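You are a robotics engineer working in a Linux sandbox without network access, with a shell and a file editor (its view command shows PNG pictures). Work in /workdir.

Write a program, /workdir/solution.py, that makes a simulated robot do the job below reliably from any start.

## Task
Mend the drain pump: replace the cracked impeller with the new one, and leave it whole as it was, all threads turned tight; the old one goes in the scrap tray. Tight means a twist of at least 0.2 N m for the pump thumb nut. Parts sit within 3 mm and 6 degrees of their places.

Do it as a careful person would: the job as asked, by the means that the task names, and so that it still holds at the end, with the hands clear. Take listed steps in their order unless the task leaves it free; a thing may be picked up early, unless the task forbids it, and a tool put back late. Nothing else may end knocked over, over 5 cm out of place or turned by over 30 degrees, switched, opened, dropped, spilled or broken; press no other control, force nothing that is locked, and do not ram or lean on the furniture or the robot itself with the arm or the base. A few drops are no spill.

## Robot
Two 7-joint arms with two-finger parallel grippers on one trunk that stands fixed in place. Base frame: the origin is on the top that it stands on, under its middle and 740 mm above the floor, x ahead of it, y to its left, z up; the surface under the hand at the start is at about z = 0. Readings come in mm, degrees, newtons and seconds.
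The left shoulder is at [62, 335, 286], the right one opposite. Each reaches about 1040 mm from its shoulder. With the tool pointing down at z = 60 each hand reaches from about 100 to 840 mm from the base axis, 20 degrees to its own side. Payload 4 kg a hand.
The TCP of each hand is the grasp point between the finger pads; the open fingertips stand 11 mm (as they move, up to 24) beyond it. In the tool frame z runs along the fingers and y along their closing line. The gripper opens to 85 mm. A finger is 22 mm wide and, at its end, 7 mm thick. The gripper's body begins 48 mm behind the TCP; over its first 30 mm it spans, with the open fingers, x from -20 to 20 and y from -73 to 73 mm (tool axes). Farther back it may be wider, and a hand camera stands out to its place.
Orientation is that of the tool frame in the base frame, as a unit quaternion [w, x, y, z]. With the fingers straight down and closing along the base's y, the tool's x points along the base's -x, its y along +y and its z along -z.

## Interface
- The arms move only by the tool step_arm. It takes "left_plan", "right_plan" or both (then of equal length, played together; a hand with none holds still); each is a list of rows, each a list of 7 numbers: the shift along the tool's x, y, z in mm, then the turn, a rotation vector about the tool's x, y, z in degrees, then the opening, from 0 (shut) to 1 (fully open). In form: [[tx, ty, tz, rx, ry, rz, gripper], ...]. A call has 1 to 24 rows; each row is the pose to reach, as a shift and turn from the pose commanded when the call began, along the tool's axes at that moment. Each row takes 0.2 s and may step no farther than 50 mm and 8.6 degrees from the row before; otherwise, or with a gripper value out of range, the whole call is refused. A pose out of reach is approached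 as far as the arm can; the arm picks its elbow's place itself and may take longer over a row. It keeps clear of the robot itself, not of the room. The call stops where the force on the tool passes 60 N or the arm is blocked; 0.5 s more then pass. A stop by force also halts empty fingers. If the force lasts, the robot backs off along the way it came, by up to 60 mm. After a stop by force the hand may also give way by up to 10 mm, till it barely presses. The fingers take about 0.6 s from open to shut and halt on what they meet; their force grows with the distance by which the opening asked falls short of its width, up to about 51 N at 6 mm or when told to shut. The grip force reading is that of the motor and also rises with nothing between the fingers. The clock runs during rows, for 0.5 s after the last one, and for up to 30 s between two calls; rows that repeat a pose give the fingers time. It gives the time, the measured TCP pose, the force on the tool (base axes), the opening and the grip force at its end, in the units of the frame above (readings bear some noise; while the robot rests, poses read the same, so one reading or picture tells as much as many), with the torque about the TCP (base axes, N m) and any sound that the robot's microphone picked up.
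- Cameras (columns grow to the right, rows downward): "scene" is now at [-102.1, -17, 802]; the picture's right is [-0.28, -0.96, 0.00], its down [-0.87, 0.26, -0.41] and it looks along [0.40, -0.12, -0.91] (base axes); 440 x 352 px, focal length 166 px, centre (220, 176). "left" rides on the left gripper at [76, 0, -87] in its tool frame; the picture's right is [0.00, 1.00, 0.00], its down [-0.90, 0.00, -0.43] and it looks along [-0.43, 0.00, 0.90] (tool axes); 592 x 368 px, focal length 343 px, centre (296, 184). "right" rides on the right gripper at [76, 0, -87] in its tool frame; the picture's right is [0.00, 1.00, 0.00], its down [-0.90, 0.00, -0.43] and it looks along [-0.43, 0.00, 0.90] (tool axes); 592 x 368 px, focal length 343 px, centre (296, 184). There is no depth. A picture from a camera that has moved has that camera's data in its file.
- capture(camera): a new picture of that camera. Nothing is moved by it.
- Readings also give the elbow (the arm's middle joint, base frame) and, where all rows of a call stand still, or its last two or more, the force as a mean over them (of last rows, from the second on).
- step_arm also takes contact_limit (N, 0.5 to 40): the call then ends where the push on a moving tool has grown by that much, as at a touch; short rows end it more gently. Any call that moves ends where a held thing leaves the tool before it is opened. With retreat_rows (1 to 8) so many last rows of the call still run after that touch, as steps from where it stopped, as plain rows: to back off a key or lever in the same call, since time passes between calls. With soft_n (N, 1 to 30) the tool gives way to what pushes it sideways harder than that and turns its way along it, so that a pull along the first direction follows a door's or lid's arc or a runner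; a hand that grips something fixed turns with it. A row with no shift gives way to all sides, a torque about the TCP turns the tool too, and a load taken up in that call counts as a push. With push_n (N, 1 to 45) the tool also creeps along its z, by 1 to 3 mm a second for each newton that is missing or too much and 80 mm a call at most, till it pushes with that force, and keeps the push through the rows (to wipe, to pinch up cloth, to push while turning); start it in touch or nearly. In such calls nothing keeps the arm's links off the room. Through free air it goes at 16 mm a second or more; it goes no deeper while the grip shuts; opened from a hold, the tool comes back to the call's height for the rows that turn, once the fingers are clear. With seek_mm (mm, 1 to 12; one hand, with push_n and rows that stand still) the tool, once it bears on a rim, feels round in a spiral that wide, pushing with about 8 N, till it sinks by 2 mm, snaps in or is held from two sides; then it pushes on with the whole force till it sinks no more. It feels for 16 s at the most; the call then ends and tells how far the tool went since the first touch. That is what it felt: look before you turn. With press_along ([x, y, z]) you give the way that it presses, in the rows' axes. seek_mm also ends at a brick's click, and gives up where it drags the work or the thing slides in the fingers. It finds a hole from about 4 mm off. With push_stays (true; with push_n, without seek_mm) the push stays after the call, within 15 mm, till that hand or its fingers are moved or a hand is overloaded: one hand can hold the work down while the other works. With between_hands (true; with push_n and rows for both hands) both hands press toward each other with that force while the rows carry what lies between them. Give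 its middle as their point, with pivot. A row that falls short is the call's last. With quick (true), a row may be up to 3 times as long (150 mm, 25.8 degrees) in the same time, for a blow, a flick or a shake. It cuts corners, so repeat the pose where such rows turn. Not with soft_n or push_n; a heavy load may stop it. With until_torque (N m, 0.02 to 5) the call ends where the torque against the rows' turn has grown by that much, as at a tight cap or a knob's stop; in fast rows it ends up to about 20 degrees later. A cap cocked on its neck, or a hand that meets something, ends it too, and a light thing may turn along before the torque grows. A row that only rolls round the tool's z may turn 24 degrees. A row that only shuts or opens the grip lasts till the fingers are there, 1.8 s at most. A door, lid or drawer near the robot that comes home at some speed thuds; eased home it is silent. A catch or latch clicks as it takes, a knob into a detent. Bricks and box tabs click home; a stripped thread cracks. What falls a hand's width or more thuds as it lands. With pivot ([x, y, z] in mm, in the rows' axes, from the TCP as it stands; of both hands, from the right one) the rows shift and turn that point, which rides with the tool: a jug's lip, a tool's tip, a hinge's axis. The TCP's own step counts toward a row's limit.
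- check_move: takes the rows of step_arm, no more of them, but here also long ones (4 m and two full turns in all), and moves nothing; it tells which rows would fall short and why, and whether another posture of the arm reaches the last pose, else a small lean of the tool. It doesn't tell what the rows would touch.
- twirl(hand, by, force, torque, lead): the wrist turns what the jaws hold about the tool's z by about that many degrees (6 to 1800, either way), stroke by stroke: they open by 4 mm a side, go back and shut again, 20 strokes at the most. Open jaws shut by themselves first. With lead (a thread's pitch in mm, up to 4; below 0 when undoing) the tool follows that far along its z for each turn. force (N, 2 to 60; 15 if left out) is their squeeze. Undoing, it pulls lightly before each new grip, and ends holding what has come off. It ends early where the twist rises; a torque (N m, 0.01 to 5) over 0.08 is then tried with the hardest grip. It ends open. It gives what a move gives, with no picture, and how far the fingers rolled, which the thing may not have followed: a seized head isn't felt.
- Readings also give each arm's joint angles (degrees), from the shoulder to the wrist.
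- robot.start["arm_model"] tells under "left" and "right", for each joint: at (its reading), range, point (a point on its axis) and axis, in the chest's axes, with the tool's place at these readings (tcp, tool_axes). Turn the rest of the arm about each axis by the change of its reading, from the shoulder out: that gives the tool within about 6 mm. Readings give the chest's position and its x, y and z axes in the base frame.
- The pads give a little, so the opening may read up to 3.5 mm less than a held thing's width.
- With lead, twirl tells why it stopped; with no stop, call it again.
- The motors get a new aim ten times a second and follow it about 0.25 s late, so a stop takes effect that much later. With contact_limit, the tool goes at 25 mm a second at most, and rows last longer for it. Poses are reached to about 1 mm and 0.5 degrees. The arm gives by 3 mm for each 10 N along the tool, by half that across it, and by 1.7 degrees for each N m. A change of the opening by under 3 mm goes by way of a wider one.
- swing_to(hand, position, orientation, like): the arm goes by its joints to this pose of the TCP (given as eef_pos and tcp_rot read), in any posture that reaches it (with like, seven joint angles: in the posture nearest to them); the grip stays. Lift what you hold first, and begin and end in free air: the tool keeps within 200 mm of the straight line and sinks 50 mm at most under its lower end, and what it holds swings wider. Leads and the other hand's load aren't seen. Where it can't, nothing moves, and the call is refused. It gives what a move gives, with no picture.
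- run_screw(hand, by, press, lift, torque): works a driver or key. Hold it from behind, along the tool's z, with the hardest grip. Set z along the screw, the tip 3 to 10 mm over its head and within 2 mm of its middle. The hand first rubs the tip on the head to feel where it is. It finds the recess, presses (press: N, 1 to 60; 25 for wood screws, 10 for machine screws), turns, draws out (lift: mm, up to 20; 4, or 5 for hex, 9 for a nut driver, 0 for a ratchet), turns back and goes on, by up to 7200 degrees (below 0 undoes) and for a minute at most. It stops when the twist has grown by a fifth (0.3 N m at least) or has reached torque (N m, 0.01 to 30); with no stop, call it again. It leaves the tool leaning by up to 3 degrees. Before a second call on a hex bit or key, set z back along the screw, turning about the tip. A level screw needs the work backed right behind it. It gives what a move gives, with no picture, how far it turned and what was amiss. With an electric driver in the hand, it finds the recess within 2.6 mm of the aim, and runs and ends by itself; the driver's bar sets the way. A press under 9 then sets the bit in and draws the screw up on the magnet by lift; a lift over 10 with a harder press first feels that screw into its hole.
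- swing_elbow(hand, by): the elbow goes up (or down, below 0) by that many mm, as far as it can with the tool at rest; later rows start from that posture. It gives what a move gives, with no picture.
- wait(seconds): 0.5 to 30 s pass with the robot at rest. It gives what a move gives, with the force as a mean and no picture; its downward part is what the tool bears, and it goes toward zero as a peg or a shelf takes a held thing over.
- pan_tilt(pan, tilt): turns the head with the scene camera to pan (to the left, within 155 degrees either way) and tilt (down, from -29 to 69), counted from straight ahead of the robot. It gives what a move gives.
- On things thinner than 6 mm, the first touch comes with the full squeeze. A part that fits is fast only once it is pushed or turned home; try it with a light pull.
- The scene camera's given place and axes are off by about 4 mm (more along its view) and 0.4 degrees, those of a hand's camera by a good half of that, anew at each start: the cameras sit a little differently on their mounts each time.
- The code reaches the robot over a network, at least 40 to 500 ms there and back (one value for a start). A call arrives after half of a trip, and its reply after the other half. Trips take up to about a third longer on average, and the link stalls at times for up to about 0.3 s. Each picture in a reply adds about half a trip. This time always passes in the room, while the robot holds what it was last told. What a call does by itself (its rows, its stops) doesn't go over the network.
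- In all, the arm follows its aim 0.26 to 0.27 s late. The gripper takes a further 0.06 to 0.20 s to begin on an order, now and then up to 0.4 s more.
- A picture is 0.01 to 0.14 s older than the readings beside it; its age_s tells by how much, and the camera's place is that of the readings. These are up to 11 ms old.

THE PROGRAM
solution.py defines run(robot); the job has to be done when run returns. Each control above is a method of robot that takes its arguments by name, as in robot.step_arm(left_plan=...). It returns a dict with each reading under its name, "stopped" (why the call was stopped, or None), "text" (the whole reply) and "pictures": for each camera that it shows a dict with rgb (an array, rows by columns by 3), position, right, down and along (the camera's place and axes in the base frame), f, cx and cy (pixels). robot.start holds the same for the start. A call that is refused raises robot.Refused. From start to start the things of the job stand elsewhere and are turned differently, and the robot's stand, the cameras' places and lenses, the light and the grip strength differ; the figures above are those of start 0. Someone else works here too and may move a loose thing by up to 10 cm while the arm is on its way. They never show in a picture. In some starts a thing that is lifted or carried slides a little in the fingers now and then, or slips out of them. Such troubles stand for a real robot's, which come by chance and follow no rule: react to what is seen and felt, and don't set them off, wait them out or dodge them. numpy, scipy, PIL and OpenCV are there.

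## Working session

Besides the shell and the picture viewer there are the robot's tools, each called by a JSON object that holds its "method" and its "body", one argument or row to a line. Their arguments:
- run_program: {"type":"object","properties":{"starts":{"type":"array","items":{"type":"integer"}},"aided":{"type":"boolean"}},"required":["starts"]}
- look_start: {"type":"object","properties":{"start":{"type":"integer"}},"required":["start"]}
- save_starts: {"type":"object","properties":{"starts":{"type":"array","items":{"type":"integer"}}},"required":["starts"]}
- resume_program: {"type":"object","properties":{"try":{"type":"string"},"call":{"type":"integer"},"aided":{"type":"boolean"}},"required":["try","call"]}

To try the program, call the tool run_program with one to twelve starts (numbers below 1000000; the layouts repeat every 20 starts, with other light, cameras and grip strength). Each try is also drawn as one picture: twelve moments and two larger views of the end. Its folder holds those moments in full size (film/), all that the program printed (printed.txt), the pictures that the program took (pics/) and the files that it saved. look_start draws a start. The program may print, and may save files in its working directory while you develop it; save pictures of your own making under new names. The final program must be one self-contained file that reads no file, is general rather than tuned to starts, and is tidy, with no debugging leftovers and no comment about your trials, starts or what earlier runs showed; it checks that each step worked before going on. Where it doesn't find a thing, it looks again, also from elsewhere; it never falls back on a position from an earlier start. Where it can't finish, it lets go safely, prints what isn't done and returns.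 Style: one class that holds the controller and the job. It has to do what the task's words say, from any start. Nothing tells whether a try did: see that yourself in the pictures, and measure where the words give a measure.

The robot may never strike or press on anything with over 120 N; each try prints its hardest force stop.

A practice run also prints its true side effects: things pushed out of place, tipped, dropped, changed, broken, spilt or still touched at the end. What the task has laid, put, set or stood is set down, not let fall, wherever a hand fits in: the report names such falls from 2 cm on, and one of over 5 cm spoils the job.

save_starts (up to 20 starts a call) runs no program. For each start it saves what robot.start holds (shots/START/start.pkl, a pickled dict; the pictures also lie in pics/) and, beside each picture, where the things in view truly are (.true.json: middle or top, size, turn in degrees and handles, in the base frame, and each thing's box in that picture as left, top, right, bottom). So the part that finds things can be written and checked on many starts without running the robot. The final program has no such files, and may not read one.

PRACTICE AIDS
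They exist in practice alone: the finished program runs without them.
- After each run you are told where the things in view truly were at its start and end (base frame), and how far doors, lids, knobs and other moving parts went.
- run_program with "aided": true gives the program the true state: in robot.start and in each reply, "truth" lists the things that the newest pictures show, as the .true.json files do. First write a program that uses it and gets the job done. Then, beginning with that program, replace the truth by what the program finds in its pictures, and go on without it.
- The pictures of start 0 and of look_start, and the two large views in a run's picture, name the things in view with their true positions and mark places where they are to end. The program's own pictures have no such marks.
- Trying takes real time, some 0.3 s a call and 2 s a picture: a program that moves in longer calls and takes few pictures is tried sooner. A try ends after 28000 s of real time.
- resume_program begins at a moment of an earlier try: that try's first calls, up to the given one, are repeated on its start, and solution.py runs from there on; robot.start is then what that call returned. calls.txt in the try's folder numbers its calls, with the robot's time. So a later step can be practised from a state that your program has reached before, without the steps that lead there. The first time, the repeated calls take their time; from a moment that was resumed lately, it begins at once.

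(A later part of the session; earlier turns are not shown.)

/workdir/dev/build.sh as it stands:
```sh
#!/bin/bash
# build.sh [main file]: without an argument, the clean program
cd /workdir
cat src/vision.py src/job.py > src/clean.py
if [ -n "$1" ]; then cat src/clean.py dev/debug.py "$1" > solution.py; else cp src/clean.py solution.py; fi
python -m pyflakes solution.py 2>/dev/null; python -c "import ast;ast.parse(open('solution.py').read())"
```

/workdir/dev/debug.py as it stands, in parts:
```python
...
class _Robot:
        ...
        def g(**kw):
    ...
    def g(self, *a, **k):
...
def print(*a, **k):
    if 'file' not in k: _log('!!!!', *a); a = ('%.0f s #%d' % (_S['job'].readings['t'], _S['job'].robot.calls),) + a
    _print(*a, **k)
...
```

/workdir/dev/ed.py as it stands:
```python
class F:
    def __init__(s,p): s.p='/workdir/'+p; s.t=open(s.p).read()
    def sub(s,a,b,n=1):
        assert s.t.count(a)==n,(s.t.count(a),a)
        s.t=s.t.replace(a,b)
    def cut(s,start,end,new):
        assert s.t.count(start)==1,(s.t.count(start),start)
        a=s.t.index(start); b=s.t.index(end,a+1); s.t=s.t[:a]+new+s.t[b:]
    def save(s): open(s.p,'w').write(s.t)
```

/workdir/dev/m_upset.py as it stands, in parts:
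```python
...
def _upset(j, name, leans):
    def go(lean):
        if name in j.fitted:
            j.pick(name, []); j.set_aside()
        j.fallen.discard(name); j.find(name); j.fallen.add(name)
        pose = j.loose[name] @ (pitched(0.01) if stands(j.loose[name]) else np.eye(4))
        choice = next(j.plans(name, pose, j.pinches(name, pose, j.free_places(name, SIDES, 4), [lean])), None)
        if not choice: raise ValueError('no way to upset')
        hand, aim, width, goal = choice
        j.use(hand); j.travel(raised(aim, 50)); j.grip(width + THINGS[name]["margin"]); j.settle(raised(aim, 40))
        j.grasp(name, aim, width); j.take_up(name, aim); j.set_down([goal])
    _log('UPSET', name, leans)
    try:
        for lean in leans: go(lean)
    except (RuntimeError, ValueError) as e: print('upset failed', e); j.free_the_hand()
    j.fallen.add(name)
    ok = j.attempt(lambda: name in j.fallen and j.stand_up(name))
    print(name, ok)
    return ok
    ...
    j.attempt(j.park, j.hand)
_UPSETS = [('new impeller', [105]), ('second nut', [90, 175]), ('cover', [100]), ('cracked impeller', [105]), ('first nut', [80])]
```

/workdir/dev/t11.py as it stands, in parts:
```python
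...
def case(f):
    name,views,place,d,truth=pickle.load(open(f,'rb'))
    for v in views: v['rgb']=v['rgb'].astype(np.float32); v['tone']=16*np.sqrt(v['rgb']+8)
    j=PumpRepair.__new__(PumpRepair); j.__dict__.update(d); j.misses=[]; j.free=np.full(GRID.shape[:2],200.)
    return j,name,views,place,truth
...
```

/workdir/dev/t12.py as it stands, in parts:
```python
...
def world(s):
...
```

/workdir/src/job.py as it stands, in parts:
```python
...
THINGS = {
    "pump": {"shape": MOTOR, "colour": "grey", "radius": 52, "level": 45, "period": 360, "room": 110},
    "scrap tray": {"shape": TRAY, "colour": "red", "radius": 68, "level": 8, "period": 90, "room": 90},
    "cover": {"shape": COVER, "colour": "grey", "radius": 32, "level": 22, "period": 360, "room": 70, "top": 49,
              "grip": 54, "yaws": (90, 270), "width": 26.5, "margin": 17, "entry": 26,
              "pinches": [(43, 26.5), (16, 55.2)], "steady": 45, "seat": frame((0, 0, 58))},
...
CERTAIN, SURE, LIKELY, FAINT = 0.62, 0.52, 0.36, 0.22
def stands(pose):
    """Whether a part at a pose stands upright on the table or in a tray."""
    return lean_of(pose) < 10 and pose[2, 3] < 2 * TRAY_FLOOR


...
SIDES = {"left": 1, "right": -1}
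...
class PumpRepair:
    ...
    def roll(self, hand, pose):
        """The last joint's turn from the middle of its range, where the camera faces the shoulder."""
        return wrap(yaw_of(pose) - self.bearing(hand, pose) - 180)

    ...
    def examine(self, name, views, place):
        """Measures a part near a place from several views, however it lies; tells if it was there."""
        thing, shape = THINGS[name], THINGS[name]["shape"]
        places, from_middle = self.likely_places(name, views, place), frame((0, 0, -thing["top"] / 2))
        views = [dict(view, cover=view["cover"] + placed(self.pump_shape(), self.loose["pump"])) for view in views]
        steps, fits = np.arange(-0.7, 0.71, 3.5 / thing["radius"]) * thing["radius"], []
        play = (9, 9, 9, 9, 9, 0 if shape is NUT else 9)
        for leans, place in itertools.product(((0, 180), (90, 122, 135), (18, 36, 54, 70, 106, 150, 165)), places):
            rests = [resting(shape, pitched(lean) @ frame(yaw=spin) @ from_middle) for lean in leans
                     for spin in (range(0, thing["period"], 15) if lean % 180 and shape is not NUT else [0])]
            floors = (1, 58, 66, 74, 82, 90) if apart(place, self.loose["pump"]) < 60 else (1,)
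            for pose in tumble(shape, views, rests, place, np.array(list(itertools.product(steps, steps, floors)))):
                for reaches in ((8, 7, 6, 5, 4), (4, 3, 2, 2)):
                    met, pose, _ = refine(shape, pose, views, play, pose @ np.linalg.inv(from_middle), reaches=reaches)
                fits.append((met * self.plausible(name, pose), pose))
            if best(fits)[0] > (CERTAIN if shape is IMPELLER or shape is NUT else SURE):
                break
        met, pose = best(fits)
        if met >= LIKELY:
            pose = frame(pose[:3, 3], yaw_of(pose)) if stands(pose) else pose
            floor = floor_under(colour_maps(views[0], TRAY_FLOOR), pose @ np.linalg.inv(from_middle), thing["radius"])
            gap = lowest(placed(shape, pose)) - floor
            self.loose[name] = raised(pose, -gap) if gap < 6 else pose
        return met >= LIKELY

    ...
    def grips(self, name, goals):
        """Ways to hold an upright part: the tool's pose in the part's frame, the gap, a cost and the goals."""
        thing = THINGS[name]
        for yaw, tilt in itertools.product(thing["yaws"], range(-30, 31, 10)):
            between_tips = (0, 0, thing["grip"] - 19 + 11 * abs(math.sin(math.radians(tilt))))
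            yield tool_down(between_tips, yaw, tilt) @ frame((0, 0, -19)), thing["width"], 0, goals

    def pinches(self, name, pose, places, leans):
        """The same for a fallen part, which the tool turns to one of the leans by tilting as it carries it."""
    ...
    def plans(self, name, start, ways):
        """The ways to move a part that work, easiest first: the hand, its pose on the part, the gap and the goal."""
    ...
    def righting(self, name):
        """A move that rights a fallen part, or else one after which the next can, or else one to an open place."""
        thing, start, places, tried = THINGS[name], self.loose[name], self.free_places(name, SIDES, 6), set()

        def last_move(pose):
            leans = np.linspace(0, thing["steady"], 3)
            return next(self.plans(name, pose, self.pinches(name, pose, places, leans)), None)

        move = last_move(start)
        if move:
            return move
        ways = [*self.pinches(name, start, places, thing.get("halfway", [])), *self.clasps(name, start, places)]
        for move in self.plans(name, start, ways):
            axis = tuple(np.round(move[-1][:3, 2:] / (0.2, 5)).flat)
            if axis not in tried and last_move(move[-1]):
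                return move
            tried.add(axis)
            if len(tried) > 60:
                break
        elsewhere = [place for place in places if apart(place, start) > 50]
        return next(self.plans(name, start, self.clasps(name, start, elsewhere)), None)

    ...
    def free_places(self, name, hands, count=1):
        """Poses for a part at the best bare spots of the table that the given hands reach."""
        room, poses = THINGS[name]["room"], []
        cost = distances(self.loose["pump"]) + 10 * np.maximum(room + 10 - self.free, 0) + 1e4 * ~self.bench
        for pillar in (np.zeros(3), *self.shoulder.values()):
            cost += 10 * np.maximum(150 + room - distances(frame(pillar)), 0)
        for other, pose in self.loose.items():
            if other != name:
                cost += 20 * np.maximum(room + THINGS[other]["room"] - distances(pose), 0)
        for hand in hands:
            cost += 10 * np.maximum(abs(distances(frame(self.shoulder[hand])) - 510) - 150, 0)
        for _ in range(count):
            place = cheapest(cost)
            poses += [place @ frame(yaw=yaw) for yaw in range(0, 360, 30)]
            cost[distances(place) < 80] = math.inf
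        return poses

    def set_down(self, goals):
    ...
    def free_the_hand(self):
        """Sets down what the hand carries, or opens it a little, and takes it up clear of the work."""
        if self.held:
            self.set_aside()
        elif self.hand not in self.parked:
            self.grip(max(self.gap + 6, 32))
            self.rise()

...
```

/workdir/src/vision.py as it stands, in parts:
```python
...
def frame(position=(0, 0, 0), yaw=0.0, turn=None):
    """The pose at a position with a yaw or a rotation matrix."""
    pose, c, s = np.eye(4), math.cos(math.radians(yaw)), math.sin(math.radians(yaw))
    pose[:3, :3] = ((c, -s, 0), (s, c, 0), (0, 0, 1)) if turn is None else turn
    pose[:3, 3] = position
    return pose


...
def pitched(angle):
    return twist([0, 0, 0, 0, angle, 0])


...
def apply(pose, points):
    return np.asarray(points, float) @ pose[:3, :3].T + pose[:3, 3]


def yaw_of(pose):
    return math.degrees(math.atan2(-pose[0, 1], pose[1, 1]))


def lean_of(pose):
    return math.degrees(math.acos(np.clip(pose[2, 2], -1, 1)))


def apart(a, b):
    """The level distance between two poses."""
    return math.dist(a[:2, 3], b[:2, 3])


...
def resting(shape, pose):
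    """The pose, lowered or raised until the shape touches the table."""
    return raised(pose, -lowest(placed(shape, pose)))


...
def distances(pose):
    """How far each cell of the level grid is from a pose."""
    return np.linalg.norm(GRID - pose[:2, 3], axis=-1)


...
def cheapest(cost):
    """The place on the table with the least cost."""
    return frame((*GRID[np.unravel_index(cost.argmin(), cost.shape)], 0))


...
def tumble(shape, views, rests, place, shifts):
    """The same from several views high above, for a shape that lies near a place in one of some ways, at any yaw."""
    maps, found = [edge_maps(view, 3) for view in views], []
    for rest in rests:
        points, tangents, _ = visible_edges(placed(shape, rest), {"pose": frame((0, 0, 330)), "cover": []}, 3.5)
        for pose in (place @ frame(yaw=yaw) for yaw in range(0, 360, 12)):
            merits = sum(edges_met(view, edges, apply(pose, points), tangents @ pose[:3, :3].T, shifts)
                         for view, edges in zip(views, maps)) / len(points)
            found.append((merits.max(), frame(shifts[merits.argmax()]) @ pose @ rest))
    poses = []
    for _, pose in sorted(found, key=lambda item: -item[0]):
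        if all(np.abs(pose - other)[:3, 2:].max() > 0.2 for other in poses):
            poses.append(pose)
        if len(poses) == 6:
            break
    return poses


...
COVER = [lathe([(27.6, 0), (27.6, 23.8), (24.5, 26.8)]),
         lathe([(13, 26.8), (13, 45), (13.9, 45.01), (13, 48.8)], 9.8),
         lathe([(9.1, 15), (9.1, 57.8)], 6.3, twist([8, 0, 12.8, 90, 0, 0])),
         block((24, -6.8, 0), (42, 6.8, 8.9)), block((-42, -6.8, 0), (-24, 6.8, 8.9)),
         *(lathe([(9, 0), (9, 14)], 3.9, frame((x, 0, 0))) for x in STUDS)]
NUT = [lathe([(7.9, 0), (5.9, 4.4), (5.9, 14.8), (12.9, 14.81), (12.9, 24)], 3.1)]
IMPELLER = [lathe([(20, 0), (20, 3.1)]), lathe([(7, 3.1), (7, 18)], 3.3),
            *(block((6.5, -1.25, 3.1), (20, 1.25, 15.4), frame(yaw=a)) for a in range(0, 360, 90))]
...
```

```bash
cd /workdir/dev && cat > /tmp/e7.py <<'EOF'
from ed import F
v=F('src/vision.py')
v.sub('"cover": []}, 3.5)','"cover": []}, 4.5)')
v.save()
j=F('src/job.py')
j.sub('''            floors = (1, 58, 66, 74, 82, 90) if apart(place, self.loose["pump"]) < 60 else (1,)
''','''            on_the_pump = apart(place, self.loose["pump"]) < 60 and (shape is not COVER or 0 in leans)
            floors = (1, 58, 66, 74, 82, 90) if on_the_pump else (1,)
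''')
j.sub('''np.arange(-0.7, 0.71, 3.5 / thing["radius"]) * thing["radius"], []''','''4.0 * np.arange(-(thing["radius"] // 6), thing["radius"] // 6 + 1), []''')
j.sub('(CERTAIN if shape is IMPELLER or shape is NUT else SURE)','(SURE if shape is COVER else CERTAIN)')
j.save()
EOF
PYTHONPATH=. python /tmp/e7.py; cd .. && dev/build.sh; cd dev; OMP_NUM_THREADS=1 timeout 570 python t11.py 024_start4 023_start4 022_start4 021_start4 > /tmp/o.txt; cut -c1-200 /tmp/o.txt
```

```text
4_start4/examine_003.pkl new impeller True [160.6  37.2   9. ] lean 0 TRUE [161.0, 37.0, 9.0] 0 [[73, 0], [0, 176]] 2 0.8s
4_start4/examine_006.pkl new impeller True [160.6  37.2   9. ] lean 0 TRUE [161.0, 37.0, 9.0] 0 [[70, 0], [0, 175]] 2 0.9s
4_start4/examine_009.pkl second nut True [254.9 -10.4  12. ] lean 0 TRUE [255.0, -11.0, 12.0] 0 [[86, 1], [53, 171], [51, 173]] 3 0.6s
4_start4/examine_012.pkl second nut True [267.2  80.9  12. ] lean 0 TRUE [268.0, 77.0, 12.0] 0 [[80, 8], [51, 175]] 2 0.6s
4_start4/examine_015.pkl cover True [321.5  78.1  24.5] lean 0 TRUE [334.0, 70.0, 24.0] 0 [[70, 0], [43, 0], [0, 177], [0, 170], [0, 164]] 6 2.0s
4_start4/examine_020.pkl cover True [ 379.7 -194.    28.1] lean 90 TRUE [381.0, -189.0, 42.0] 90 [[67, 89], [66, 89], [59, 87], [38, 87], [24, 178]] 24 18.6s
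4_start4/examine_024.pkl cover False [ 390.9 -192.4   69.3] lean 0 TRUE [381.0, -189.0, 42.0] 90 [[25, 104], [24, 91], [23, 96], [23, 106], [23, 92]] 54 136.2s
4_start4/examine_027.pkl cover False [ 390.9 -192.4   69.3] lean 0 TRUE [381.0, -189.0, 42.0] 90 [[32, 92], [29, 104], [28, 104], [27, 92], [26, 105]] 54 136.1s
4_start4/examine_031.pkl cover True [ 379.7 -194.1   28.1] lean 90 TRUE [381.0, -189.0, 42.0] 90 [[68, 89], [67, 89], [60, 87], [43, 87], [23, 177]] 24 18.0s
4_start4/examine_035.pkl cover False [ 390.9 -192.4   69.3] lean 0 TRUE [381.0, -189.0, 42.0] 90 [[27, 93], [26, 93], [25, 106], [25, 109], [24, 97]] 54 146.4s
4_start4/examine_038.pkl cover False [ 390.9 -192.4   69.3] lean 0 TRUE [381.0, -189.0, 42.0] 90 [[29, 91], [28, 91], [26, 104], [24, 92], [22, 89]] 54 148.0s
4_start4/examine_047.pkl cover True [315.7  -5.6  24.5] lean 0 TRUE [326.0, -17.0, 24.0] 0 [[70, 0], [36, 2], [0, 175], [0, 177], [0, 177]] 6 2.1s
4_start4/examine_054.pkl cracked impeller True [ 338.3 -200.6    9. ] lean 0 TRUE [339.0, -201.0, 9.0] 0 [[74, 2], [0, 170]] 2 0.7s
4_start4/examine_057.pkl cracked impeller True [ 338.2 -200.4    9. ] lean 0 TRUE [339.0, -201.0, 9.0] 0 [[69, 2], [0, 175]] 2 0.7s
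4_start4/examine_060.pkl first nut True [ 303.3 -122.9   12. ] lean 0 TRUE [303.0, -124.0, 12.0] 0 [[84, 2], [55, 177]] 2 0.6s
4_start4/examine_065.pkl first nut True [344.1  87.1  12.7] lean 87 TRUE [344.0, 87.0, 13.0] 90 [[64, 87], [64, 87], [39, 85], [37, 173], [36, 94]] 15 1.4s
4_start4/examine_070.pkl first nut True [ 408.8 -248.7   12. ] lean 0 TRUE [408.0, -250.0, 12.0] 0 [[80, 3], [50, 173]] 2 0.5s
3_start4/examine_005.pkl first nut True [312.7 -24.2  11.9] lean 68 TRUE [312.0, -25.0, 11.0] 70 [[79, 67], [78, 67], [78, 67], [78, 67], [78, 67]] 33 3.4s
3_start4/examine_008.pkl first nut True [312.8 -24.3  12. ] lean 67 TRUE [312.0, -25.0, 11.0] 70 [[65, 67], [55, 72], [39, 128], [35, 131], [35, 129]] 10 1.4s
3_start4/examine_013.pkl first nut True [ 380.7 -210.1   12. ] lean 0 TRUE [382.0, -212.0, 12.0] 0 [[82, 4], [50, 172]] 2 0.6s
3_start4/examine_019.pkl first nut True [338.4  29.6  12. ] lean 0 TRUE [338.0, 30.0, 12.0] 0 [[80, 1], [51, 174]] 2 0.6s
3_start4/examine_031.pkl new impeller True [239.8  82.3   9. ] lean 0 TRUE [239.0, 82.0, 9.0] 0 [[69, 0], [60, 1], [0, 179]] 3 0.9s
3_start4/examine_037.pkl second nut True [267.1  -8.1  12. ] lean 0 TRUE [268.0, -6.0, 12.0] 0 [[76, 5], [50, 173]] 2 0.6s
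3_start4/examine_043.pkl cracked impeller True [289.2 -68.    9. ] lean 0 TRUE [289.0, -69.0, 9.0] 0 [[67, 1], [66, 1], [30, 6], [29, 168], [0, 10]] 8 1.6s
4_start4/examine_042.pkl cover True [ 379.6 -194.    28.1] lean 90 TRUE [381.0, -189.0, 42.0] 90 [[67, 89], [64, 89], [53, 88], [25, 175], [23, 175]] 24 19.2s
3_start4/examine_049.pkl cover True [251.5  93.3  24.5] lean 0 TRUE [267.0, 91.0, 24.0] 0 [[64, 1], [23, 3], [22, 177], [0, 171], [0, 174]] 6 1.8s
2_start4/examine_008.pkl first nut True [312.5 -24.2  12. ] lean 66 TRUE [312.0, -25.0, 11.0] 70 [[68, 66], [67, 66], [67, 66], [58, 68], [50, 82]] 22 2.5s
2_start4/examine_005.pkl first nut True [312.8 -24.2  11.9] lean 68 TRUE [312.0, -25.0, 11.0] 70 [[78, 67], [78, 67], [77, 67], [77, 67], [77, 67]] 34 3.6s
2_start4/examine_013.pkl first nut True [ 384.8 -211.7   12. ] lean 0 TRUE [384.0, -214.0, 12.0] 0 [[71, 5], [52, 176]] 2 0.6s
2_start4/examine_019.pkl first nut True [308.5 -28.9  12.4] lean 178 TRUE [308.0, -30.0, 12.0] 180 [[70, 177], [0, 7], [0, 7]] 3 0.6s
2_start4/examine_024.pkl first nut True [ 396.4 -221.    12.9] lean 89 TRUE [396.0, -221.0, 13.0] 90 [[69, 89], [69, 89], [43, 128], [41, 131], [39, 131]] 10 1.3s
2_start4/examine_029.pkl first nut True [ 404.4 -222.2   12.8] lean 88 TRUE [404.0, -222.0, 13.0] 90 [[69, 87], [48, 106], [41, 159], [40, 134], [39, 130]] 12 1.5s
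2_start4/examine_034.pkl first nut True [ 400.3 -220.8   12.8] lean 87 TRUE [400.0, -221.0, 13.0] 90 [[67, 87], [67, 87], [41, 128], [40, 157], [0, 5]] 11 1.4s
2_start4/examine_039.pkl first nut True [ 404.8 -220.6   12.8] lean 88 TRUE [404.0, -221.0, 13.0] 90 [[68, 88], [67, 88], [42, 136], [41, 135], [40, 133]] 11 1.4s
2_start4/examine_043.pkl first nut True [ 436.9 -280.9   12.1] lean 66 TRUE [436.0, -282.0, 11.0] 70 [[69, 66], [69, 66], [69, 66], [67, 66], [49, 72]] 23 2.4s
2_start4/examine_046.pkl first nut True [ 436.9 -281.1   12. ] lean 67 TRUE [436.0, -282.0, 11.0] 70 [[78, 66], [78, 66], [77, 66], [76, 66], [58, 71]] 25 2.7s
2_start4/examine_052.pkl first nut True [ 437.2 -280.3   11.5] lean 70 TRUE [436.0, -282.0, 11.0] 70 [[64, 70], [53, 74], [38, 133], [38, 135], [37, 134]] 14 1.6s
2_start4/examine_049.pkl first nut True [ 437. -281.   12.] lean 67 TRUE [436.0, -282.0, 11.0] 70 [[78, 66], [78, 66], [77, 66], [77, 66], [50, 75]] 29 2.7s
2_start4/examine_071.pkl cracked impeller True [299.4 -68.8   9.6] lean 175 TRUE [300.0, -70.0, 9.0] 180 [[89, 174], [42, 5]] 2 0.7s
2_start4/examine_074.pkl cracked impeller True [299.6 -68.7   9.4] lean 176 TRUE [300.0, -70.0, 9.0] 180 [[92, 176], [41, 3]] 2 0.7s
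2_start4/examine_077.pkl cracked impeller True [299.7 -69.5   9.3] lean 177 TRUE [300.0, -70.0, 9.0] 180 [[89, 177], [40, 4]] 2 0.7s
2_start4/examine_080.pkl cracked impeller True [300.1 -69.2   9.2] lean 179 TRUE [300.0, -70.0, 9.0] 180 [[86, 178], [44, 2]] 2 0.7s
2_start4/examine_083.pkl cracked impeller True [299.7 -68.8   9.4] lean 177 TRUE [300.0, -70.0, 9.0] 180 [[93, 176], [44, 2]] 2 0.7s
1_start4/examine_009.pkl first nut True [294.4 -17.7  12.5] lean 178 TRUE [294.0, -18.0, 12.0] 180 [[69, 177], [43, 5], [42, 172], [0, 178], [0, 10]] 7 1.0s
1_start4/examine_021.pkl new impeller True [265.6 100.6   9. ] lean 0 TRUE [266.0, 100.0, 9.0] 0 [[72, 1], [61, 0], [24, 10], [0, 175]] 4 1.0s
1_start4/examine_054.pkl cracked impeller True [322.6  -8.6  14.8] lean 130 TRUE [322.0, -9.0, 15.0] 131 [[71, 129], [69, 129], [69, 129], [61, 134], [60, 133]] 23 3.6s
1_start4/examine_051.pkl cracked impeller True [322.7  -8.6  15.2] lean 129 TRUE [322.0, -9.0, 15.0] 131 [[73, 129], [72, 129], [72, 129], [72, 129], [72, 129]] 29 7.0s
1_start4/examine_057.pkl cracked impeller True [322.5  -8.5  14.9] lean 129 TRUE [322.0, -9.0, 15.0] 131 [[73, 129], [69, 129], [62, 134], [61, 134], [60, 134]] 21 3.4s
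1_start4/examine_060.pkl cracked impeller True [322.6  -8.5  14.8] lean 129 TRUE [322.0, -9.0, 15.0] 131 [[74, 129], [74, 129], [72, 129], [62, 134], [60, 134]] 22 3.9s
1_start4/examine_063.pkl cracked impeller True [322.6  -8.6  14.8] lean 129 TRUE [322.0, -9.0, 15.0] 131 [[73, 129], [73, 129], [71, 129], [57, 134], [56, 134]] 22 3.9s
1_start4/examine_069.pkl cracked impeller True [ 410.  -277.     9.3] lean 177 TRUE [410.0, -277.0, 9.0] 180 [[92, 177], [43, 4]] 2 0.8s
1_start4/examine_080.pkl cover True [321.6  82.1  24.5] lean 0 TRUE [337.0, 78.0, 24.0] 0 [[68, 0], [67, 0], [25, 172], [19, 175], [0, 175]] 6 2.0s
1_start4/examine_074.pkl cracked impeller True [397.  -41.1  14.3] lean 139 TRUE [397.0, -41.0, 14.0] 139 [[63, 138], [25, 4], [17, 14], [13, 17], [12, 4]] 16 3.3s
```

```bash
cd /workdir/dev && cat > /tmp/e8.py <<'EOF'
from ed import F
j=F('src/job.py')
j.sub('return lean_of(pose) < 10 and','return lean_of(pose) < 15 and')
j.sub('''            pose = frame(pose[:3, 3], yaw_of(pose)) if stands(pose) else pose
''','''            if stands(pose):
                pose = frame((*apply(pose, (0, 0, thing["level"]))[:2], 0), yaw_of(pose))
''')
j.save()
t=F('dev/m_upset.py')
t.sub("        choice = next(j.plans(name, pose, j.pinches(name, pose, j.free_places(name, SIDES, 4), [lean])), None)\n",
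"""        ways = j.pinches(name, pose, j.free_places(name, SIDES, 4), [lean])
        if 'impeller' in name:
            ways = [(g, w, c, [p @ resting(IMPELLER, pitched(lean if g[2, 0] < 0 else -lean) @ frame(yaw=-yaw_of(g))) for p in j.free_places(name, SIDES, 4)]) for g, w, c, _ in j.grips(name, []) if g[2, 0] < -0.45]
        choice = next(j.plans(name, pose, ways), None)
""")
t.cut("_UPSETS = ","\n","_UPSETS = [('new impeller', [100]), ('second nut', [90, 175]), ('cracked impeller', [100]), ('first nut', [90, 175])]")
t.sub("        for lean in leans: go(lean)\n","        for lean in leans:\n            try: go(lean)\n            except RuntimeError as e: print('upset failed', e); j.free_the_hand(); go(lean)\n")
t.save()
EOF
PYTHONPATH=. python /tmp/e8.py; cd .. && dev/build.sh dev/m_upset.py
```

```text
(no output)
```

{"method": "resume_program", "body": {
  "try": "019_start4",
  "call": 284,
  "aided": true
}}

```text
start 4: the program ran to its end; ended at 1192 s after 417 calls; force stops 0; side effects: none; picture: runs/025_start4/film.png
truly, at the start (base frame, mm): drain pump motor middle [154.0, -116.0, 42.0], turned -70.0 degrees; new impeller middle [161.0, 37.0, 9.0], turned 153.0 degrees; pump cover middle [139.0, -121.0, 82.0], turned -70.0 degrees; pump thumb nut middle [137.0, -71.0, 84.0], turned -70.0 degrees; pump thumb nut middle [170.0, -161.0, 84.0], turned -70.0 degrees; pmp scrap top [249.0, -317.0, 4.0], turned -83.0 degrees; drain pump leaflet middle [504.0, -18.0, 133.0], turned -85.0 degrees; red tea towel middle [280.0, -535.0, 21.0], its own corners [[154.0, -539.0, 1.0], [245.0, -585.0, 1.0], [419.0, -485.0, 1.0], [310.0, -582.0, 23.0]], 19% lying open; scrap tray middle [249.0, -317.0, 7.0], turned -83.0 degrees
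truly, at the end (base frame, mm): drain pump motor middle [150.0, -119.0, 42.0], turned -60.0 degrees; new impeller middle [161.0, 37.0, 9.0], turned 153.0 degrees; pump cover middle [334.0, 70.0, 24.0], turned 60.0 degrees; pump thumb nut middle [397.0, -220.0, 12.0], turned -138.0 degrees; pump thumb nut middle [409.0, 235.0, 12.0], turned -105.0 degrees; cracked impeller middle [280.0, -34.0, 9.0], turned -29.0 degrees; pmp scrap top [249.0, -317.0, 4.0], turned -83.0 degrees
460 s #292 upset failed no way to upset
473 s #299 new impeller True
505 s #315 upset failed the fingers did not get hold of the second nut
641 s #394 upset failed the second nut slipped out of the fingers
850 s #508 second nut True
903 s #540 upset failed no way to upset
916 s #547 cracked impeller True
1186 s #699 first nut True
1192 s #701 END real 477 s, cpu 33 s, pics 75 calls 701
```

```bash
cd /workdir/runs/025_start4 && grep -E "examine|UPSET|righting|!!!!|#[0-9]+ s|NO PLAN|hold" log.txt | cut -c1-215
```

```text
 445.3  UPSET new impeller [100]
 459.5    pic 3 examine new impeller True met 0.80 of 4 [0.79 0.71 0.67] (160.8 37.3 0.0 y-117.6 l0.0) lean 0 TRUE [161.0, 37.0] z0.0 yaw 153.0 tilt 0 0.9s
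 459.5  !!!! upset failed no way to upset
 472.7      pic 6 examine new impeller True met 0.83 of 6 [0.82 0.75 0.66 0.43] (160.7 37.1 0.0 y62.6 l0.0) lean 0 TRUE [161.0, 37.0] z0.0 yaw 153.0 tilt 0 0.9s
 472.7  !!!! new impeller True
 472.7  UPSET second nut [90, 175]
 485.0    pic 9 examine second nut True met 0.80 of 4 [0.79 0.54 0.52] (255.2 -10.7 0.0 y12.0 l0.0) lean 0 TRUE [255.0, -11.0] z0.0 yaw 29.0 tilt 0 0.6s
 504.8  !!!! upset failed the fingers did not get hold of the second nut
 521.6    pic 12 examine second nut True met 0.83 of 4 [0.78 0.51 0.48] (268.0 77.7 0.0 y167.8 l0.0) lean 0 TRUE [268.0, 77.0] z0.0 yaw 29.0 tilt 0 0.6s
 523.9  #328 swing_to {'hand': 'left'} [328.2, 219.7, 725.6] F [0.7, 0.9, 0.4] T 0.0 gap 85.4 q [24, -16, 2, 52, -1, 99, 2] elb [-41, 383, 693] 
 529.7      #329 swing_to {'hand': 'right'} [179.4, -62.5, 259.8] F [0.4, -0.8, -0.2] T 0.0 gap 85.2 q [65, -9, -1, 126, 0, 48, -2] elb [35, -391, 701] 
 570.7  pic 19 hold 0 second nut  no fit [-12.91  -0.39  32.15] (268.0 77.7 0.0 y167.8 l0.0) TRUE [268.0, 77.0] z0.0 yaw 30.0 tilt 0 0.0s
 587.6    pic 20 hold 2 second nut  no fit [-12.91  -0.39  32.15] (260.9 -18.5 21.3 y-90.1 l90.0) TRUE [261.0, -5.0] z3.0 yaw 178.0 tilt 88 0.0s
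 590.2    #366 step_arm {'contact_limit': 5.0} [261.5, 14.3, 25.5] F [1.1, -0.4, -0.1] T 0.0 gap 25.4 q [61, 66, -19, 71, 27, 92, 3] elb [249, 2, 457] ["stopped in row 7 (right hand): the force on the tool changed b
 610.3    pic 23 examine second nut True met 0.81 of 34 [0.78 0.65 0.65 0.61] (261.9 -15.3 12.5 y89.8 l88.5) lean 88 TRUE [262.0, -3.0] z-6.0 yaw -180.0 tilt 90 1.9s
 613.8  #380 swing_to {'hand': 'right'} [321.1, -211.4, 725.9] F [-0.5, 0.0, -0.2] T 0.03 gap 85.1 q [24, -16, 0, 52, 1, 100, -1] elb [-43, -382, 692] 
 619.5  #381 swing_to {'hand': 'left'} [261.6, -29.5, 259.8] F [-0.4, 0.8, -0.2] T 0.0 gap 85.4 q [59, 17, -2, 95, 1, 68, 29] elb [130, 228, 688] 
 638.2  pic 24 hold 0 second nut  no fit [ 1.56  1.02 20.97] (261.9 -15.3 12.5 y89.8 l88.5) TRUE [262.0, -3.0] z-6.0 yaw -178.0 tilt 89 0.0s
 641.3  !!!! upset failed the second nut slipped out of the fingers
 656.7    pic 27 examine second nut True met 0.72 of 6 [0.7  0.67 0.64 0.59] (173.6 92.2 25.1 y132.0 l5.2) lean 175 TRUE [173.0, 92.0] z0.0 yaw -116.0 tilt 180 0.6s
 659.5  #406 swing_to {'hand': 'left'} [328.6, 219.5, 725.9] F [0.2, 0.0, 0.2] T 0.01 gap 85.3 q [22, -16, 1, 52, -1, 99, 2] elb [-46, 379, 691] 
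 664.9  #407 swing_to {'hand': 'right'} [171.7, 92.9, 260.0] F [0.8, -0.5, 0.2] T -0.02 gap 85.1 q [74, 20, -2, 91, 1, 69, 56] elb [105, -195, 682] 
 681.8  pic 28 hold 0 second nut  no fit [-2.75 -0.74  2.34] (173.6 92.2 25.1 y132.0 l5.2) TRUE [174.0, 93.0] z0.0 yaw -117.0 tilt 180 0.0s
 693.5    pic 29 hold 2 second nut  no fit [-2.75 -0.74  2.34] (330.8 -49.2 32.8 y59.6 l5.1) TRUE [331.0, -49.0] z8.0 yaw 165.0 tilt 180 0.0s
 696.0    #426 step_arm {'contact_limit': 5.0} [332.7, -46.5, 27.6] F [-0.6, 0.3, 0.7] T 0.01 gap 25.2 q [55, 38, 13, 117, -18, 27, 31] elb [212, -119, 616] ["stopped in row 6 (right hand): the force on the tool cha
 712.7      pic 32 examine second nut True met 0.76 of 4 [0.75 0.74 0.67] (332.0 -49.1 24.3 y96.0 l1.4) lean 179 TRUE [332.0, -48.0] z0.0 yaw 165.0 tilt 180 0.6s
 712.7    righting second nut ('left', '(321.5 -60.6 32.3 y-132.5 l60.0)', 'camz 0.87', 15.4, '(255.0 -12.0 12.9 y-60.0 l90.0)', 'lean 90') 2.3s
 717.0    #438 swing_to {'hand': 'right'} [321.2, -210.9, 725.9] F [0.0, 0.0, 0.0] T 0.0 gap 85.5 q [23, -16, -1, 52, 0, 99, -1] elb [-45, -381, 690] 
 722.1    #439 swing_to {'hand': 'left'} [321.3, -60.5, 260.4] F [-0.1, 1.3, 0.4] T -0.03 gap 85.3 q [56, 24, 1, 85, 0, 71, -103] elb [160, 189, 667] 
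 743.3    pic 33 hold 0 second nut  no fit [ 0.35 -0.91 18.12] (332.0 -49.1 24.3 y96.0 l1.4) TRUE [333.0, -50.0] z0.0 yaw 163.0 tilt 180 0.0s
 759.8      pic 34 hold 2 second nut  no fit [ 0.35 -0.91 18.12] (256.5 -12.7 20.5 y-59.9 l89.8) TRUE [250.0, -3.0] z2.0 yaw 32.0 tilt 95 0.0s
 762.4      #460 step_arm {'contact_limit': 5.0} [259.0, -18.9, 30.2] F [0.3, 0.3, -0.9] T 0.0 gap 14.9 q [46, 57, -26, 83, 19, 74, -17] elb [312, 81, 517] ["stopped in row 5 (left hand): the force on the tool chang
 779.5      pic 37 examine second nut True met 0.60 of 60 [0.6 0.6 0.6 0.6] (255.9 -10.9 12.8 y119.0 l89.5) lean 89 TRUE [249.0, 0.0] z-3.0 yaw 30.0 tilt 90 3.2s
 779.5    righting second nut ('right', '(240.3 17.2 25.7 y-61.0 l45.0)', 'camz -0.71', 25.6, '(408.0 234.0 0.0 y-0.1 l0.0)', 'lean 0') 0.1s
 784.2    #472 swing_to {'hand': 'left'} [328.9, 219.6, 726.1] F [0.4, -1.0, 0.1] T 0.0 gap 85.1 q [21, -16, 1, 52, -2, 99, 2] elb [-40, 376, 690] 
 789.0    #473 swing_to {'hand': 'right'} [240.1, 17.5, 259.7] F [-0.2, -0.3, 0.1] T -0.01 gap 85.5 q [59, 14, -5, 99, 1, 67, 55] elb [117, -250, 693] 
 808.8    pic 38 hold 0 second nut  no fit [-14.11  -0.41  33.22] (255.9 -10.9 12.8 y119.0 l89.5) TRUE [250.0, 0.0] z-3.0 yaw 29.0 tilt 90 0.0s
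 826.3      pic 39 hold 2 second nut  no fit [-14.11  -0.41  33.22] (407.9 233.5 7.8 y-0.1 l0.1) TRUE [409.0, 233.0] z8.0 yaw -105.0 tilt 1 0.0s
 828.8      #496 step_arm {'contact_limit': 5.0} [395.4, 235.1, 33.1] F [-0.7, 0.1, 0.2] T -0.02 gap 25.1 q [100, 68, 44, 78, 6, 34, -88] elb [-3, 58, 438] ["stopped in row 7 (right hand): the force on the tool chan
 849.7      pic 42 examine second nut True met 0.77 of 4 [0.76 0.52 0.5 ] (408.7 234.8 0.0 y-95.9 l0.0) lean 0 TRUE [409.0, 235.0] z0.0 yaw -105.0 tilt 0 0.6s
 849.7  !!!! second nut True
 849.7  UPSET cracked impeller [100]
 851.7    #510 swing_to {'hand': 'right'} [321.4, -211.5, 726.0] F [-0.6, 0.3, -0.5] T 0.0 gap 85.2 q [24, -16, -1, 52, 1, 99, -1] elb [-43, -384, 690] 
 856.4    #511 swing_to {'hand': 'left'} [149.5, -119.2, 260.1] F [0.2, 0.1, -0.1] T 0.02 gap 85.1 q [79, 22, 1, 87, 0, 70, 27] elb [96, 172, 675] 
 871.8    pic 45 hold 2 cracked impeller  met 0.61 of 4 [0.54 0.52 0.52] [ 0.    0.04 28.74] (149.5 -118.9 60.7 y-60.5 l0.4) TRUE [150.0, -119.0] z60.0 yaw -61.0 tilt 0 0.2s
 883.9    pic 46 hold 2 cracked impeller  met 0.50 of 4 [0.49 0.43 0.42] [-0.   -0.02 28.55] (278.8 -32.8 9.8 y-1.1 l0.3) TRUE [279.0, -33.0] z8.0 yaw 0.0 tilt 0 0.2s
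 885.7    #530 step_arm {'contact_limit': 5.0} [280.0, -33.8, 30.0] F [-1.0, 0.5, 0.2] T -0.01 gap 24.7 q [61, 39, 4, 110, -5, 31, 20] elb [193, 97, 611] ["stopped in row 5 (left hand): the force on the tool changed
 902.8    pic 49 examine cracked impeller True met 0.72 of 8 [0.61 0.57 0.56 0.54] (280.2 -33.6 0.0 y-119.4 l0.0) lean 0 TRUE [280.0, -34.0] z0.0 yaw -29.0 tilt 0 1.0s
 902.8  !!!! upset failed no way to upset
 916.1      pic 52 examine cracked impeller True met 0.72 of 4 [0.64 0.57 0.51] (280.1 -33.4 0.0 y60.9 l0.0) lean 0 TRUE [280.0, -34.0] z0.0 yaw -29.0 tilt 0 0.8s
 916.1  !!!! cracked impeller True
 916.1  UPSET first nut [90, 175]
 928.0    pic 55 examine first nut True met 0.82 of 4 [0.81 0.55 0.53] (303.5 -123.7 0.0 y12.0 l0.0) lean 0 TRUE [303.0, -124.0] z0.0 yaw 66.0 tilt 0 0.6s
 945.8  pic 56 hold 0 first nut  no fit [-14.85  -1.67  31.6 ] (303.5 -123.7 0.0 y12.0 l0.0) TRUE [302.0, -123.0] z0.0 yaw 67.0 tilt 1 0.0s
 962.3    pic 57 hold 2 first nut  no fit [-14.85  -1.67  31.6 ] (233.5 8.1 20.7 y150.4 l90.0) TRUE [243.0, 1.0] z5.0 yaw -119.0 tilt 90 0.0s
 964.8    #576 step_arm {'contact_limit': 5.0} [261.6, -8.7, 24.6] F [0.3, 0.3, 0.0] T 0.0 gap 25.8 q [57, 65, 17, 73, -25, 91, -3] elb [270, 12, 464] ["stopped in row 6 (left hand): the force on the tool changed by
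 984.7    pic 60 examine first nut True met 0.60 of 56 [0.59 0.59 0.59 0.59] (232.8 6.4 12.6 y-30.9 l88.8) lean 89 TRUE [243.0, 0.0] z-3.0 yaw -120.0 tilt 90 2.9s
 989.3  #590 swing_to {'hand': 'left'} [328.5, 219.5, 725.6] F [-0.3, -0.9, -0.1] T -0.03 gap 85.4 q [24, -16, 2, 52, 0, 99, 1] elb [-43, 381, 692] 
 995.1  #591 swing_to {'hand': 'right'} [224.5, 11.2, 260.2] F [0.0, -0.2, 0.5] T 0.01 gap 85.2 q [63, 12, -1, 102, 0, 66, 85] elb [104, -252, 696] 
1015.8  pic 61 hold 0 first nut  no fit [ 2.2  -1.5  17.74] (232.8 6.4 12.6 y-30.9 l88.8) TRUE [246.0, 0.0] z-3.0 yaw -126.0 tilt 90 0.0s
1029.5    #609 swing_elbow {'hand': 'right', 'by': 150} [377.3, 3.0, 153.8] F [-0.2, 0.3, -0.4] T 0.0 gap 15.4 q [80, 53, 18, 77, 26, 85, -134] elb [128, 2, 539] 
1037.7    pic 62 hold 2 first nut  no fit [ 2.2  -1.5  17.74] (387.9 -8.5 32.9 y121.3 l5.1) TRUE [387.0, -8.0] z5.0 yaw 105.0 tilt 174 0.0s
1039.5    #615 step_arm {'contact_limit': 5.0} [379.1, 3.8, 37.2] F [0.1, 0.1, 1.2] T 0.0 gap 15.1 q [79, 64, 18, 77, 24, 75, -140] elb [135, 44, 463] ["stopped in row 4 (right hand): the force on the tool changed b
1061.2      pic 65 examine first nut True met 0.75 of 4 [0.73 0.72 0.68] (387.2 -8.1 24.2 y96.0 l1.0) lean 179 TRUE [387.0, -8.0] z0.0 yaw 101.0 tilt 180 0.7s
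1061.2    righting first nut ('right', '(373.6 -2.1 38.1 y156.7 l45.0)', 'camz 0.71', 15.4, '(297.0 -141.0 12.8 y-120.0 l90.0)', 'lean 90') 1.6s
1079.3    pic 66 hold 0 first nut  no fit [ 0.34  0.88 19.31] (387.2 -8.1 24.2 y96.0 l1.0) TRUE [387.0, -7.0] z0.0 yaw 100.0 tilt 179 0.0s
1095.0      pic 67 hold 2 first nut  no fit [ 0.34  0.88 19.31] (297.5 -140.3 19.9 y-119.8 l89.9) TRUE [290.0, -150.0] z2.0 yaw 149.0 tilt 91 0.0s
1097.5      #650 step_arm {'contact_limit': 5.0} [303.4, -128.8, 26.5] F [0.0, 0.1, -0.1] T 0.0 gap 15.6 q [35, 60, -21, 90, 22, 80, -7] elb [358, -123, 500] ["stopped in row 6 (right hand): the force on the tool ch
1117.2      pic 70 examine first nut True met 0.66 of 24 [0.66 0.65 0.62 0.58] (299.1 -142.4 11.6 y-122.4 l85.2) lean 85 TRUE [293.0, -153.0] z-6.0 yaw 148.0 tilt 90 1.5s
1117.2    righting first nut ('left', '(283.3 -167.5 28.0 y57.7 l35.0)', 'camz -0.57', 25.6, '(399.0 -219.0 0.0 y-0.3 l0.0)', 'lean 0') 0.1s
1120.1    #664 swing_to {'hand': 'right'} [321.3, -211.4, 725.6] F [-0.3, 0.0, -0.1] T 0.02 gap 85.3 q [21, -16, -1, 52, -1, 99, 0] elb [-47, -381, 688] 
1125.7    #665 swing_to {'hand': 'left'} [283.0, -167.5, 259.0] F [-0.6, 0.3, -0.2] T 0.02 gap 85.4 q [64, 35, -3, 67, 2, 78, 55] elb [169, 117, 633] 
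1144.2    pic 71 hold 0 first nut  no fit [-15.33  -0.8   29.08] (299.1 -142.4 11.6 y-122.4 l85.2) TRUE [292.0, -152.0] z-5.0 yaw 148.0 tilt 90 0.0s
1162.3      pic 72 hold 2 first nut  no fit [-15.33  -0.8   29.08] (399.7 -218.4 7.5 y-0.4 l0.1) TRUE [399.0, -219.0] z6.0 yaw -138.0 tilt 4 0.0s
1164.8      #687 step_arm {'contact_limit': 5.0} [386.5, -220.2, 30.5] F [0.6, -0.8, 0.2] T 0.02 gap 25.2 q [102, 68, 40, 83, 26, 33, -108] elb [-14, -54, 440] ["stopped in row 6 (left hand): the force on the tool c
1185.8      pic 75 examine first nut True met 0.84 of 4 [0.83 0.54 0.54] (396.9 -219.5 0.0 y-108.0 l0.0) lean 0 TRUE [397.0, -220.0] z0.0 yaw -138.0 tilt 0 0.7s
1185.8  !!!! first nut True
1187.8  #701 swing_to {'hand': 'left'} [328.5, 219.8, 726.0] F [-0.6, 1.2, -0.1] T -0.03 gap 85.3 q [22, -16, 1, 52, -1, 99, 2] elb [-42, 378, 689] 
1192.3  !!!! END real 477 s, cpu 33 s, pics 75 calls 701
```

```bash
cd /workdir/dev && cat > t16.py <<'EOF'
from t11 import *
from t12 import world
w=world(4)
j,name,views,place,truth=case('/workdir/runs/022_start4/examine_071.pkl'); j.free=w.free
j.examine(name,views,place)
print({k:v[:3,3] for k,v in j.loose.items()})
tl=lambda T:math.degrees(math.atan2(T[2,0],-T[2,2]))
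for n in (4,6,10,16):
    places=j.free_places(name,SIDES,n); t=time.time()
    ms=list(j.plans(name,j.loose[name],j.pinches(name,j.loose[name],places,[67])))
    print(n,[p[:2,3].tolist() for p in places[::12]],len(ms),'%.1fs'%(time.time()-t))
    for h,aim,wd,goal in ms[:3]:
        rel=goal@np.linalg.inv(j.loose[name])@aim; print('   ',h,'t%.0f r%.0f > t%.0f r%.0f'%(tl(aim),j.roll(h,aim),tl(rel),j.roll(h,rel)),goal[:3,3])
m=j.righting(name); print(m and (m[0],m[2],m[3][:3,3],lean_of(m[3])))
EOF
OMP_NUM_THREADS=1 python t16.py
```

```text
{'pump': array([ 149.76, -118.94,    0.  ]), 'scrap tray': array([ 255., -321.,    0.]), 'new impeller': array([162.,  39.,   0.]), 'cover': array([320.48,  77.75,   0.  ]), 'first nut': array([ 446.67, -274.76,    6.69]), 'second nut': array([302.7,  -1.6,   0. ]), 'cracked impeller': array([300.01, -69.3 ,  18.54])}
4 [[324.0, -84.0], [372.0, -153.0], [384.0, -30.0], [372.0, -234.0]] 5 0.2s
    left t-45 r-87 > t64 r134 [384.  -30.   18.4]
    right t-45 r58 > t63 r-132 [384.   -30.    18.39]
    left t-45 r-87 > t64 r135 [384.  -30.   18.4]
6 [[324.0, -84.0], [372.0, -153.0], [384.0, -30.0], [372.0, -234.0], [408.0, 234.0], [240.0, -6.0]] 7 0.2s
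    right t-45 r58 > t63 r-84 [408.   234.    18.39]
    left t-45 r-87 > t64 r134 [384.  -30.   18.4]
    right t-45 r58 > t63 r-132 [384.   -30.    18.39]
10 [[324.0, -84.0], [372.0, -153.0], [384.0, -30.0], [372.0, -234.0], [408.0, 234.0], [240.0, -6.0], [294.0, -174.0], [354.0, 174.0], [483.0, 267.0], [417.0, 315.0]] 7 0.2s
    right t-45 r58 > t63 r-84 [408.   234.    18.39]
    left t-45 r-87 > t64 r134 [384.  -30.   18.4]
    right t-45 r58 > t63 r-132 [384.   -30.    18.39]
16 [[324.0, -84.0], [372.0, -153.0], [384.0, -30.0], [372.0, -234.0], [408.0, 234.0], [240.0, -6.0], [294.0, -174.0], [354.0, 174.0], [483.0, 267.0], [417.0, 315.0], [336.0, 270.0], [213.0, 111.0], [390.0, -336.0], [387.0, 51.0], [522.0, -312.0], [129.0, 123.0]] 13 0.3s
    right t-45 r58 > t63 r-84 [408.   234.    18.39]
    left t-45 r-87 > t64 r134 [384.  -30.   18.4]
    right t-45 r58 > t63 r129 [129.   123.    18.39]
('right', 39.5, array([408.  , 234.  ,  18.39]), 66.99999999999999)
```

```bash
cd /workdir/dev && cat > /tmp/e9.py <<'EOF'
from ed import F
j=F('src/job.py')
j.sub('''        for _ in range(count):
            place = cheapest(cost)
            poses += [place @ frame(yaw=yaw) for yaw in range(0, 360, 30)]
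            cost[distances(place) < 80] = math.inf
        return poses
''','''        too_dear = cost.min() + 600
        while len(places) < count and cost.min() < too_dear:
            places.append(cheapest(cost))
            cost[distances(places[-1]) < 55] = math.inf
        return [place @ frame(yaw=yaw) for place in places for yaw in range(0, 360, 30)]
''')
j.sub('room, poses = THINGS[name]["room"], []','room, places = THINGS[name]["room"], []')
j.sub('self.free_places(name, SIDES, 6)','self.free_places(name, SIDES, 16)')
j.save()
t=F('dev/m_upset.py')
t.sub("for p in j.free_places(name, SIDES, 4)]","for p in j.free_places(name, SIDES, 24)]")
t.sub("if g[2, 0] < -0.45]","if g[2, 0] < -0.3]")
t.cut("_UPSETS = ","\n","_UPSETS = [('new impeller', [90]), ('cracked impeller', [90]), ('new impeller', [90])]")
t.save()
EOF
PYTHONPATH=. python /tmp/e9.py; cd .. && dev/build.sh; cd dev; OMP_NUM_THREADS=1 python t16.py | tail -5;  cd ..; dev/build.sh dev/m_upset.py
```

```text
16 [[324.0, -84.0], [360.0, -126.0], [372.0, -57.0], [381.0, -177.0], [372.0, -234.0], [408.0, 234.0], [306.0, -138.0], [327.0, -189.0], [387.0, -3.0]] 12 0.2s
    left t-45 r-87 > t64 r93 [ 327.  -189.    18.4]
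    left t-45 r-87 > t64 r114 [372.  -57.   18.4]
    right t-45 r58 > t63 r-84 [408.   234.    18.39]
('left', 39.5, array([ 327. , -189. ,   18.4]), 66.99999999999999)
```

{"method": "resume_program", "body": {
  "try": "019_start4",
  "call": 284,
  "aided": true
}}

```text
start 4: the program ran to its end; ended at 767 s after 175 calls; force stops 0; side effects: none; picture: runs/026_start4/film.png
truly, at the start (base frame, mm): drain pump motor middle [154.0, -116.0, 42.0], turned -70.0 degrees; new impeller middle [161.0, 37.0, 9.0], turned 153.0 degrees; pump cover middle [139.0, -121.0, 82.0], turned -70.0 degrees; pump thumb nut middle [137.0, -71.0, 84.0], turned -70.0 degrees; pump thumb nut middle [170.0, -161.0, 84.0], turned -70.0 degrees; pmp scrap top [249.0, -317.0, 4.0], turned -83.0 degrees; drain pump leaflet middle [504.0, -18.0, 133.0], turned -85.0 degrees; red tea towel middle [280.0, -535.0, 21.0], its own corners [[154.0, -539.0, 1.0], [245.0, -585.0, 1.0], [419.0, -485.0, 1.0], [310.0, -582.0, 23.0]], 19% lying open; scrap tray middle [249.0, -317.0, 7.0], turned -83.0 degrees
truly, at the end (base frame, mm): drain pump motor middle [150.0, -119.0, 42.0], turned -60.0 degrees; new impeller middle [196.0, 13.0, 9.0], turned 127.0 degrees; pump cover middle [334.0, 70.0, 24.0], turned 60.0 degrees; pump thumb nut middle [303.0, -124.0, 12.0], turned 66.0 degrees; pump thumb nut middle [255.0, -11.0, 12.0], turned 29.0 degrees; cracked impeller middle [329.0, -47.0, 9.0], turned 0.0 degrees; pmp scrap top [249.0, -317.0, 4.0], turned -83.0 degrees
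478 s #300 upset failed the fingers did not get hold of the new impeller
522 s #323 upset failed the new impeller slipped out of the fingers
535 s #331 new impeller True
598 s #371 upset failed the fingers did not get hold of the cracked impeller
660 s #405 upset failed the fingers did not get hold of the cracked impeller
679 s #415 cracked impeller True
710 s #429 upset failed the fingers did not get hold of the new impeller
742 s #447 upset failed the fingers did not get hold of the new impeller
760 s #457 new impeller True
767 s #459 END real 235 s, cpu 23 s, pics 38 calls 459
```

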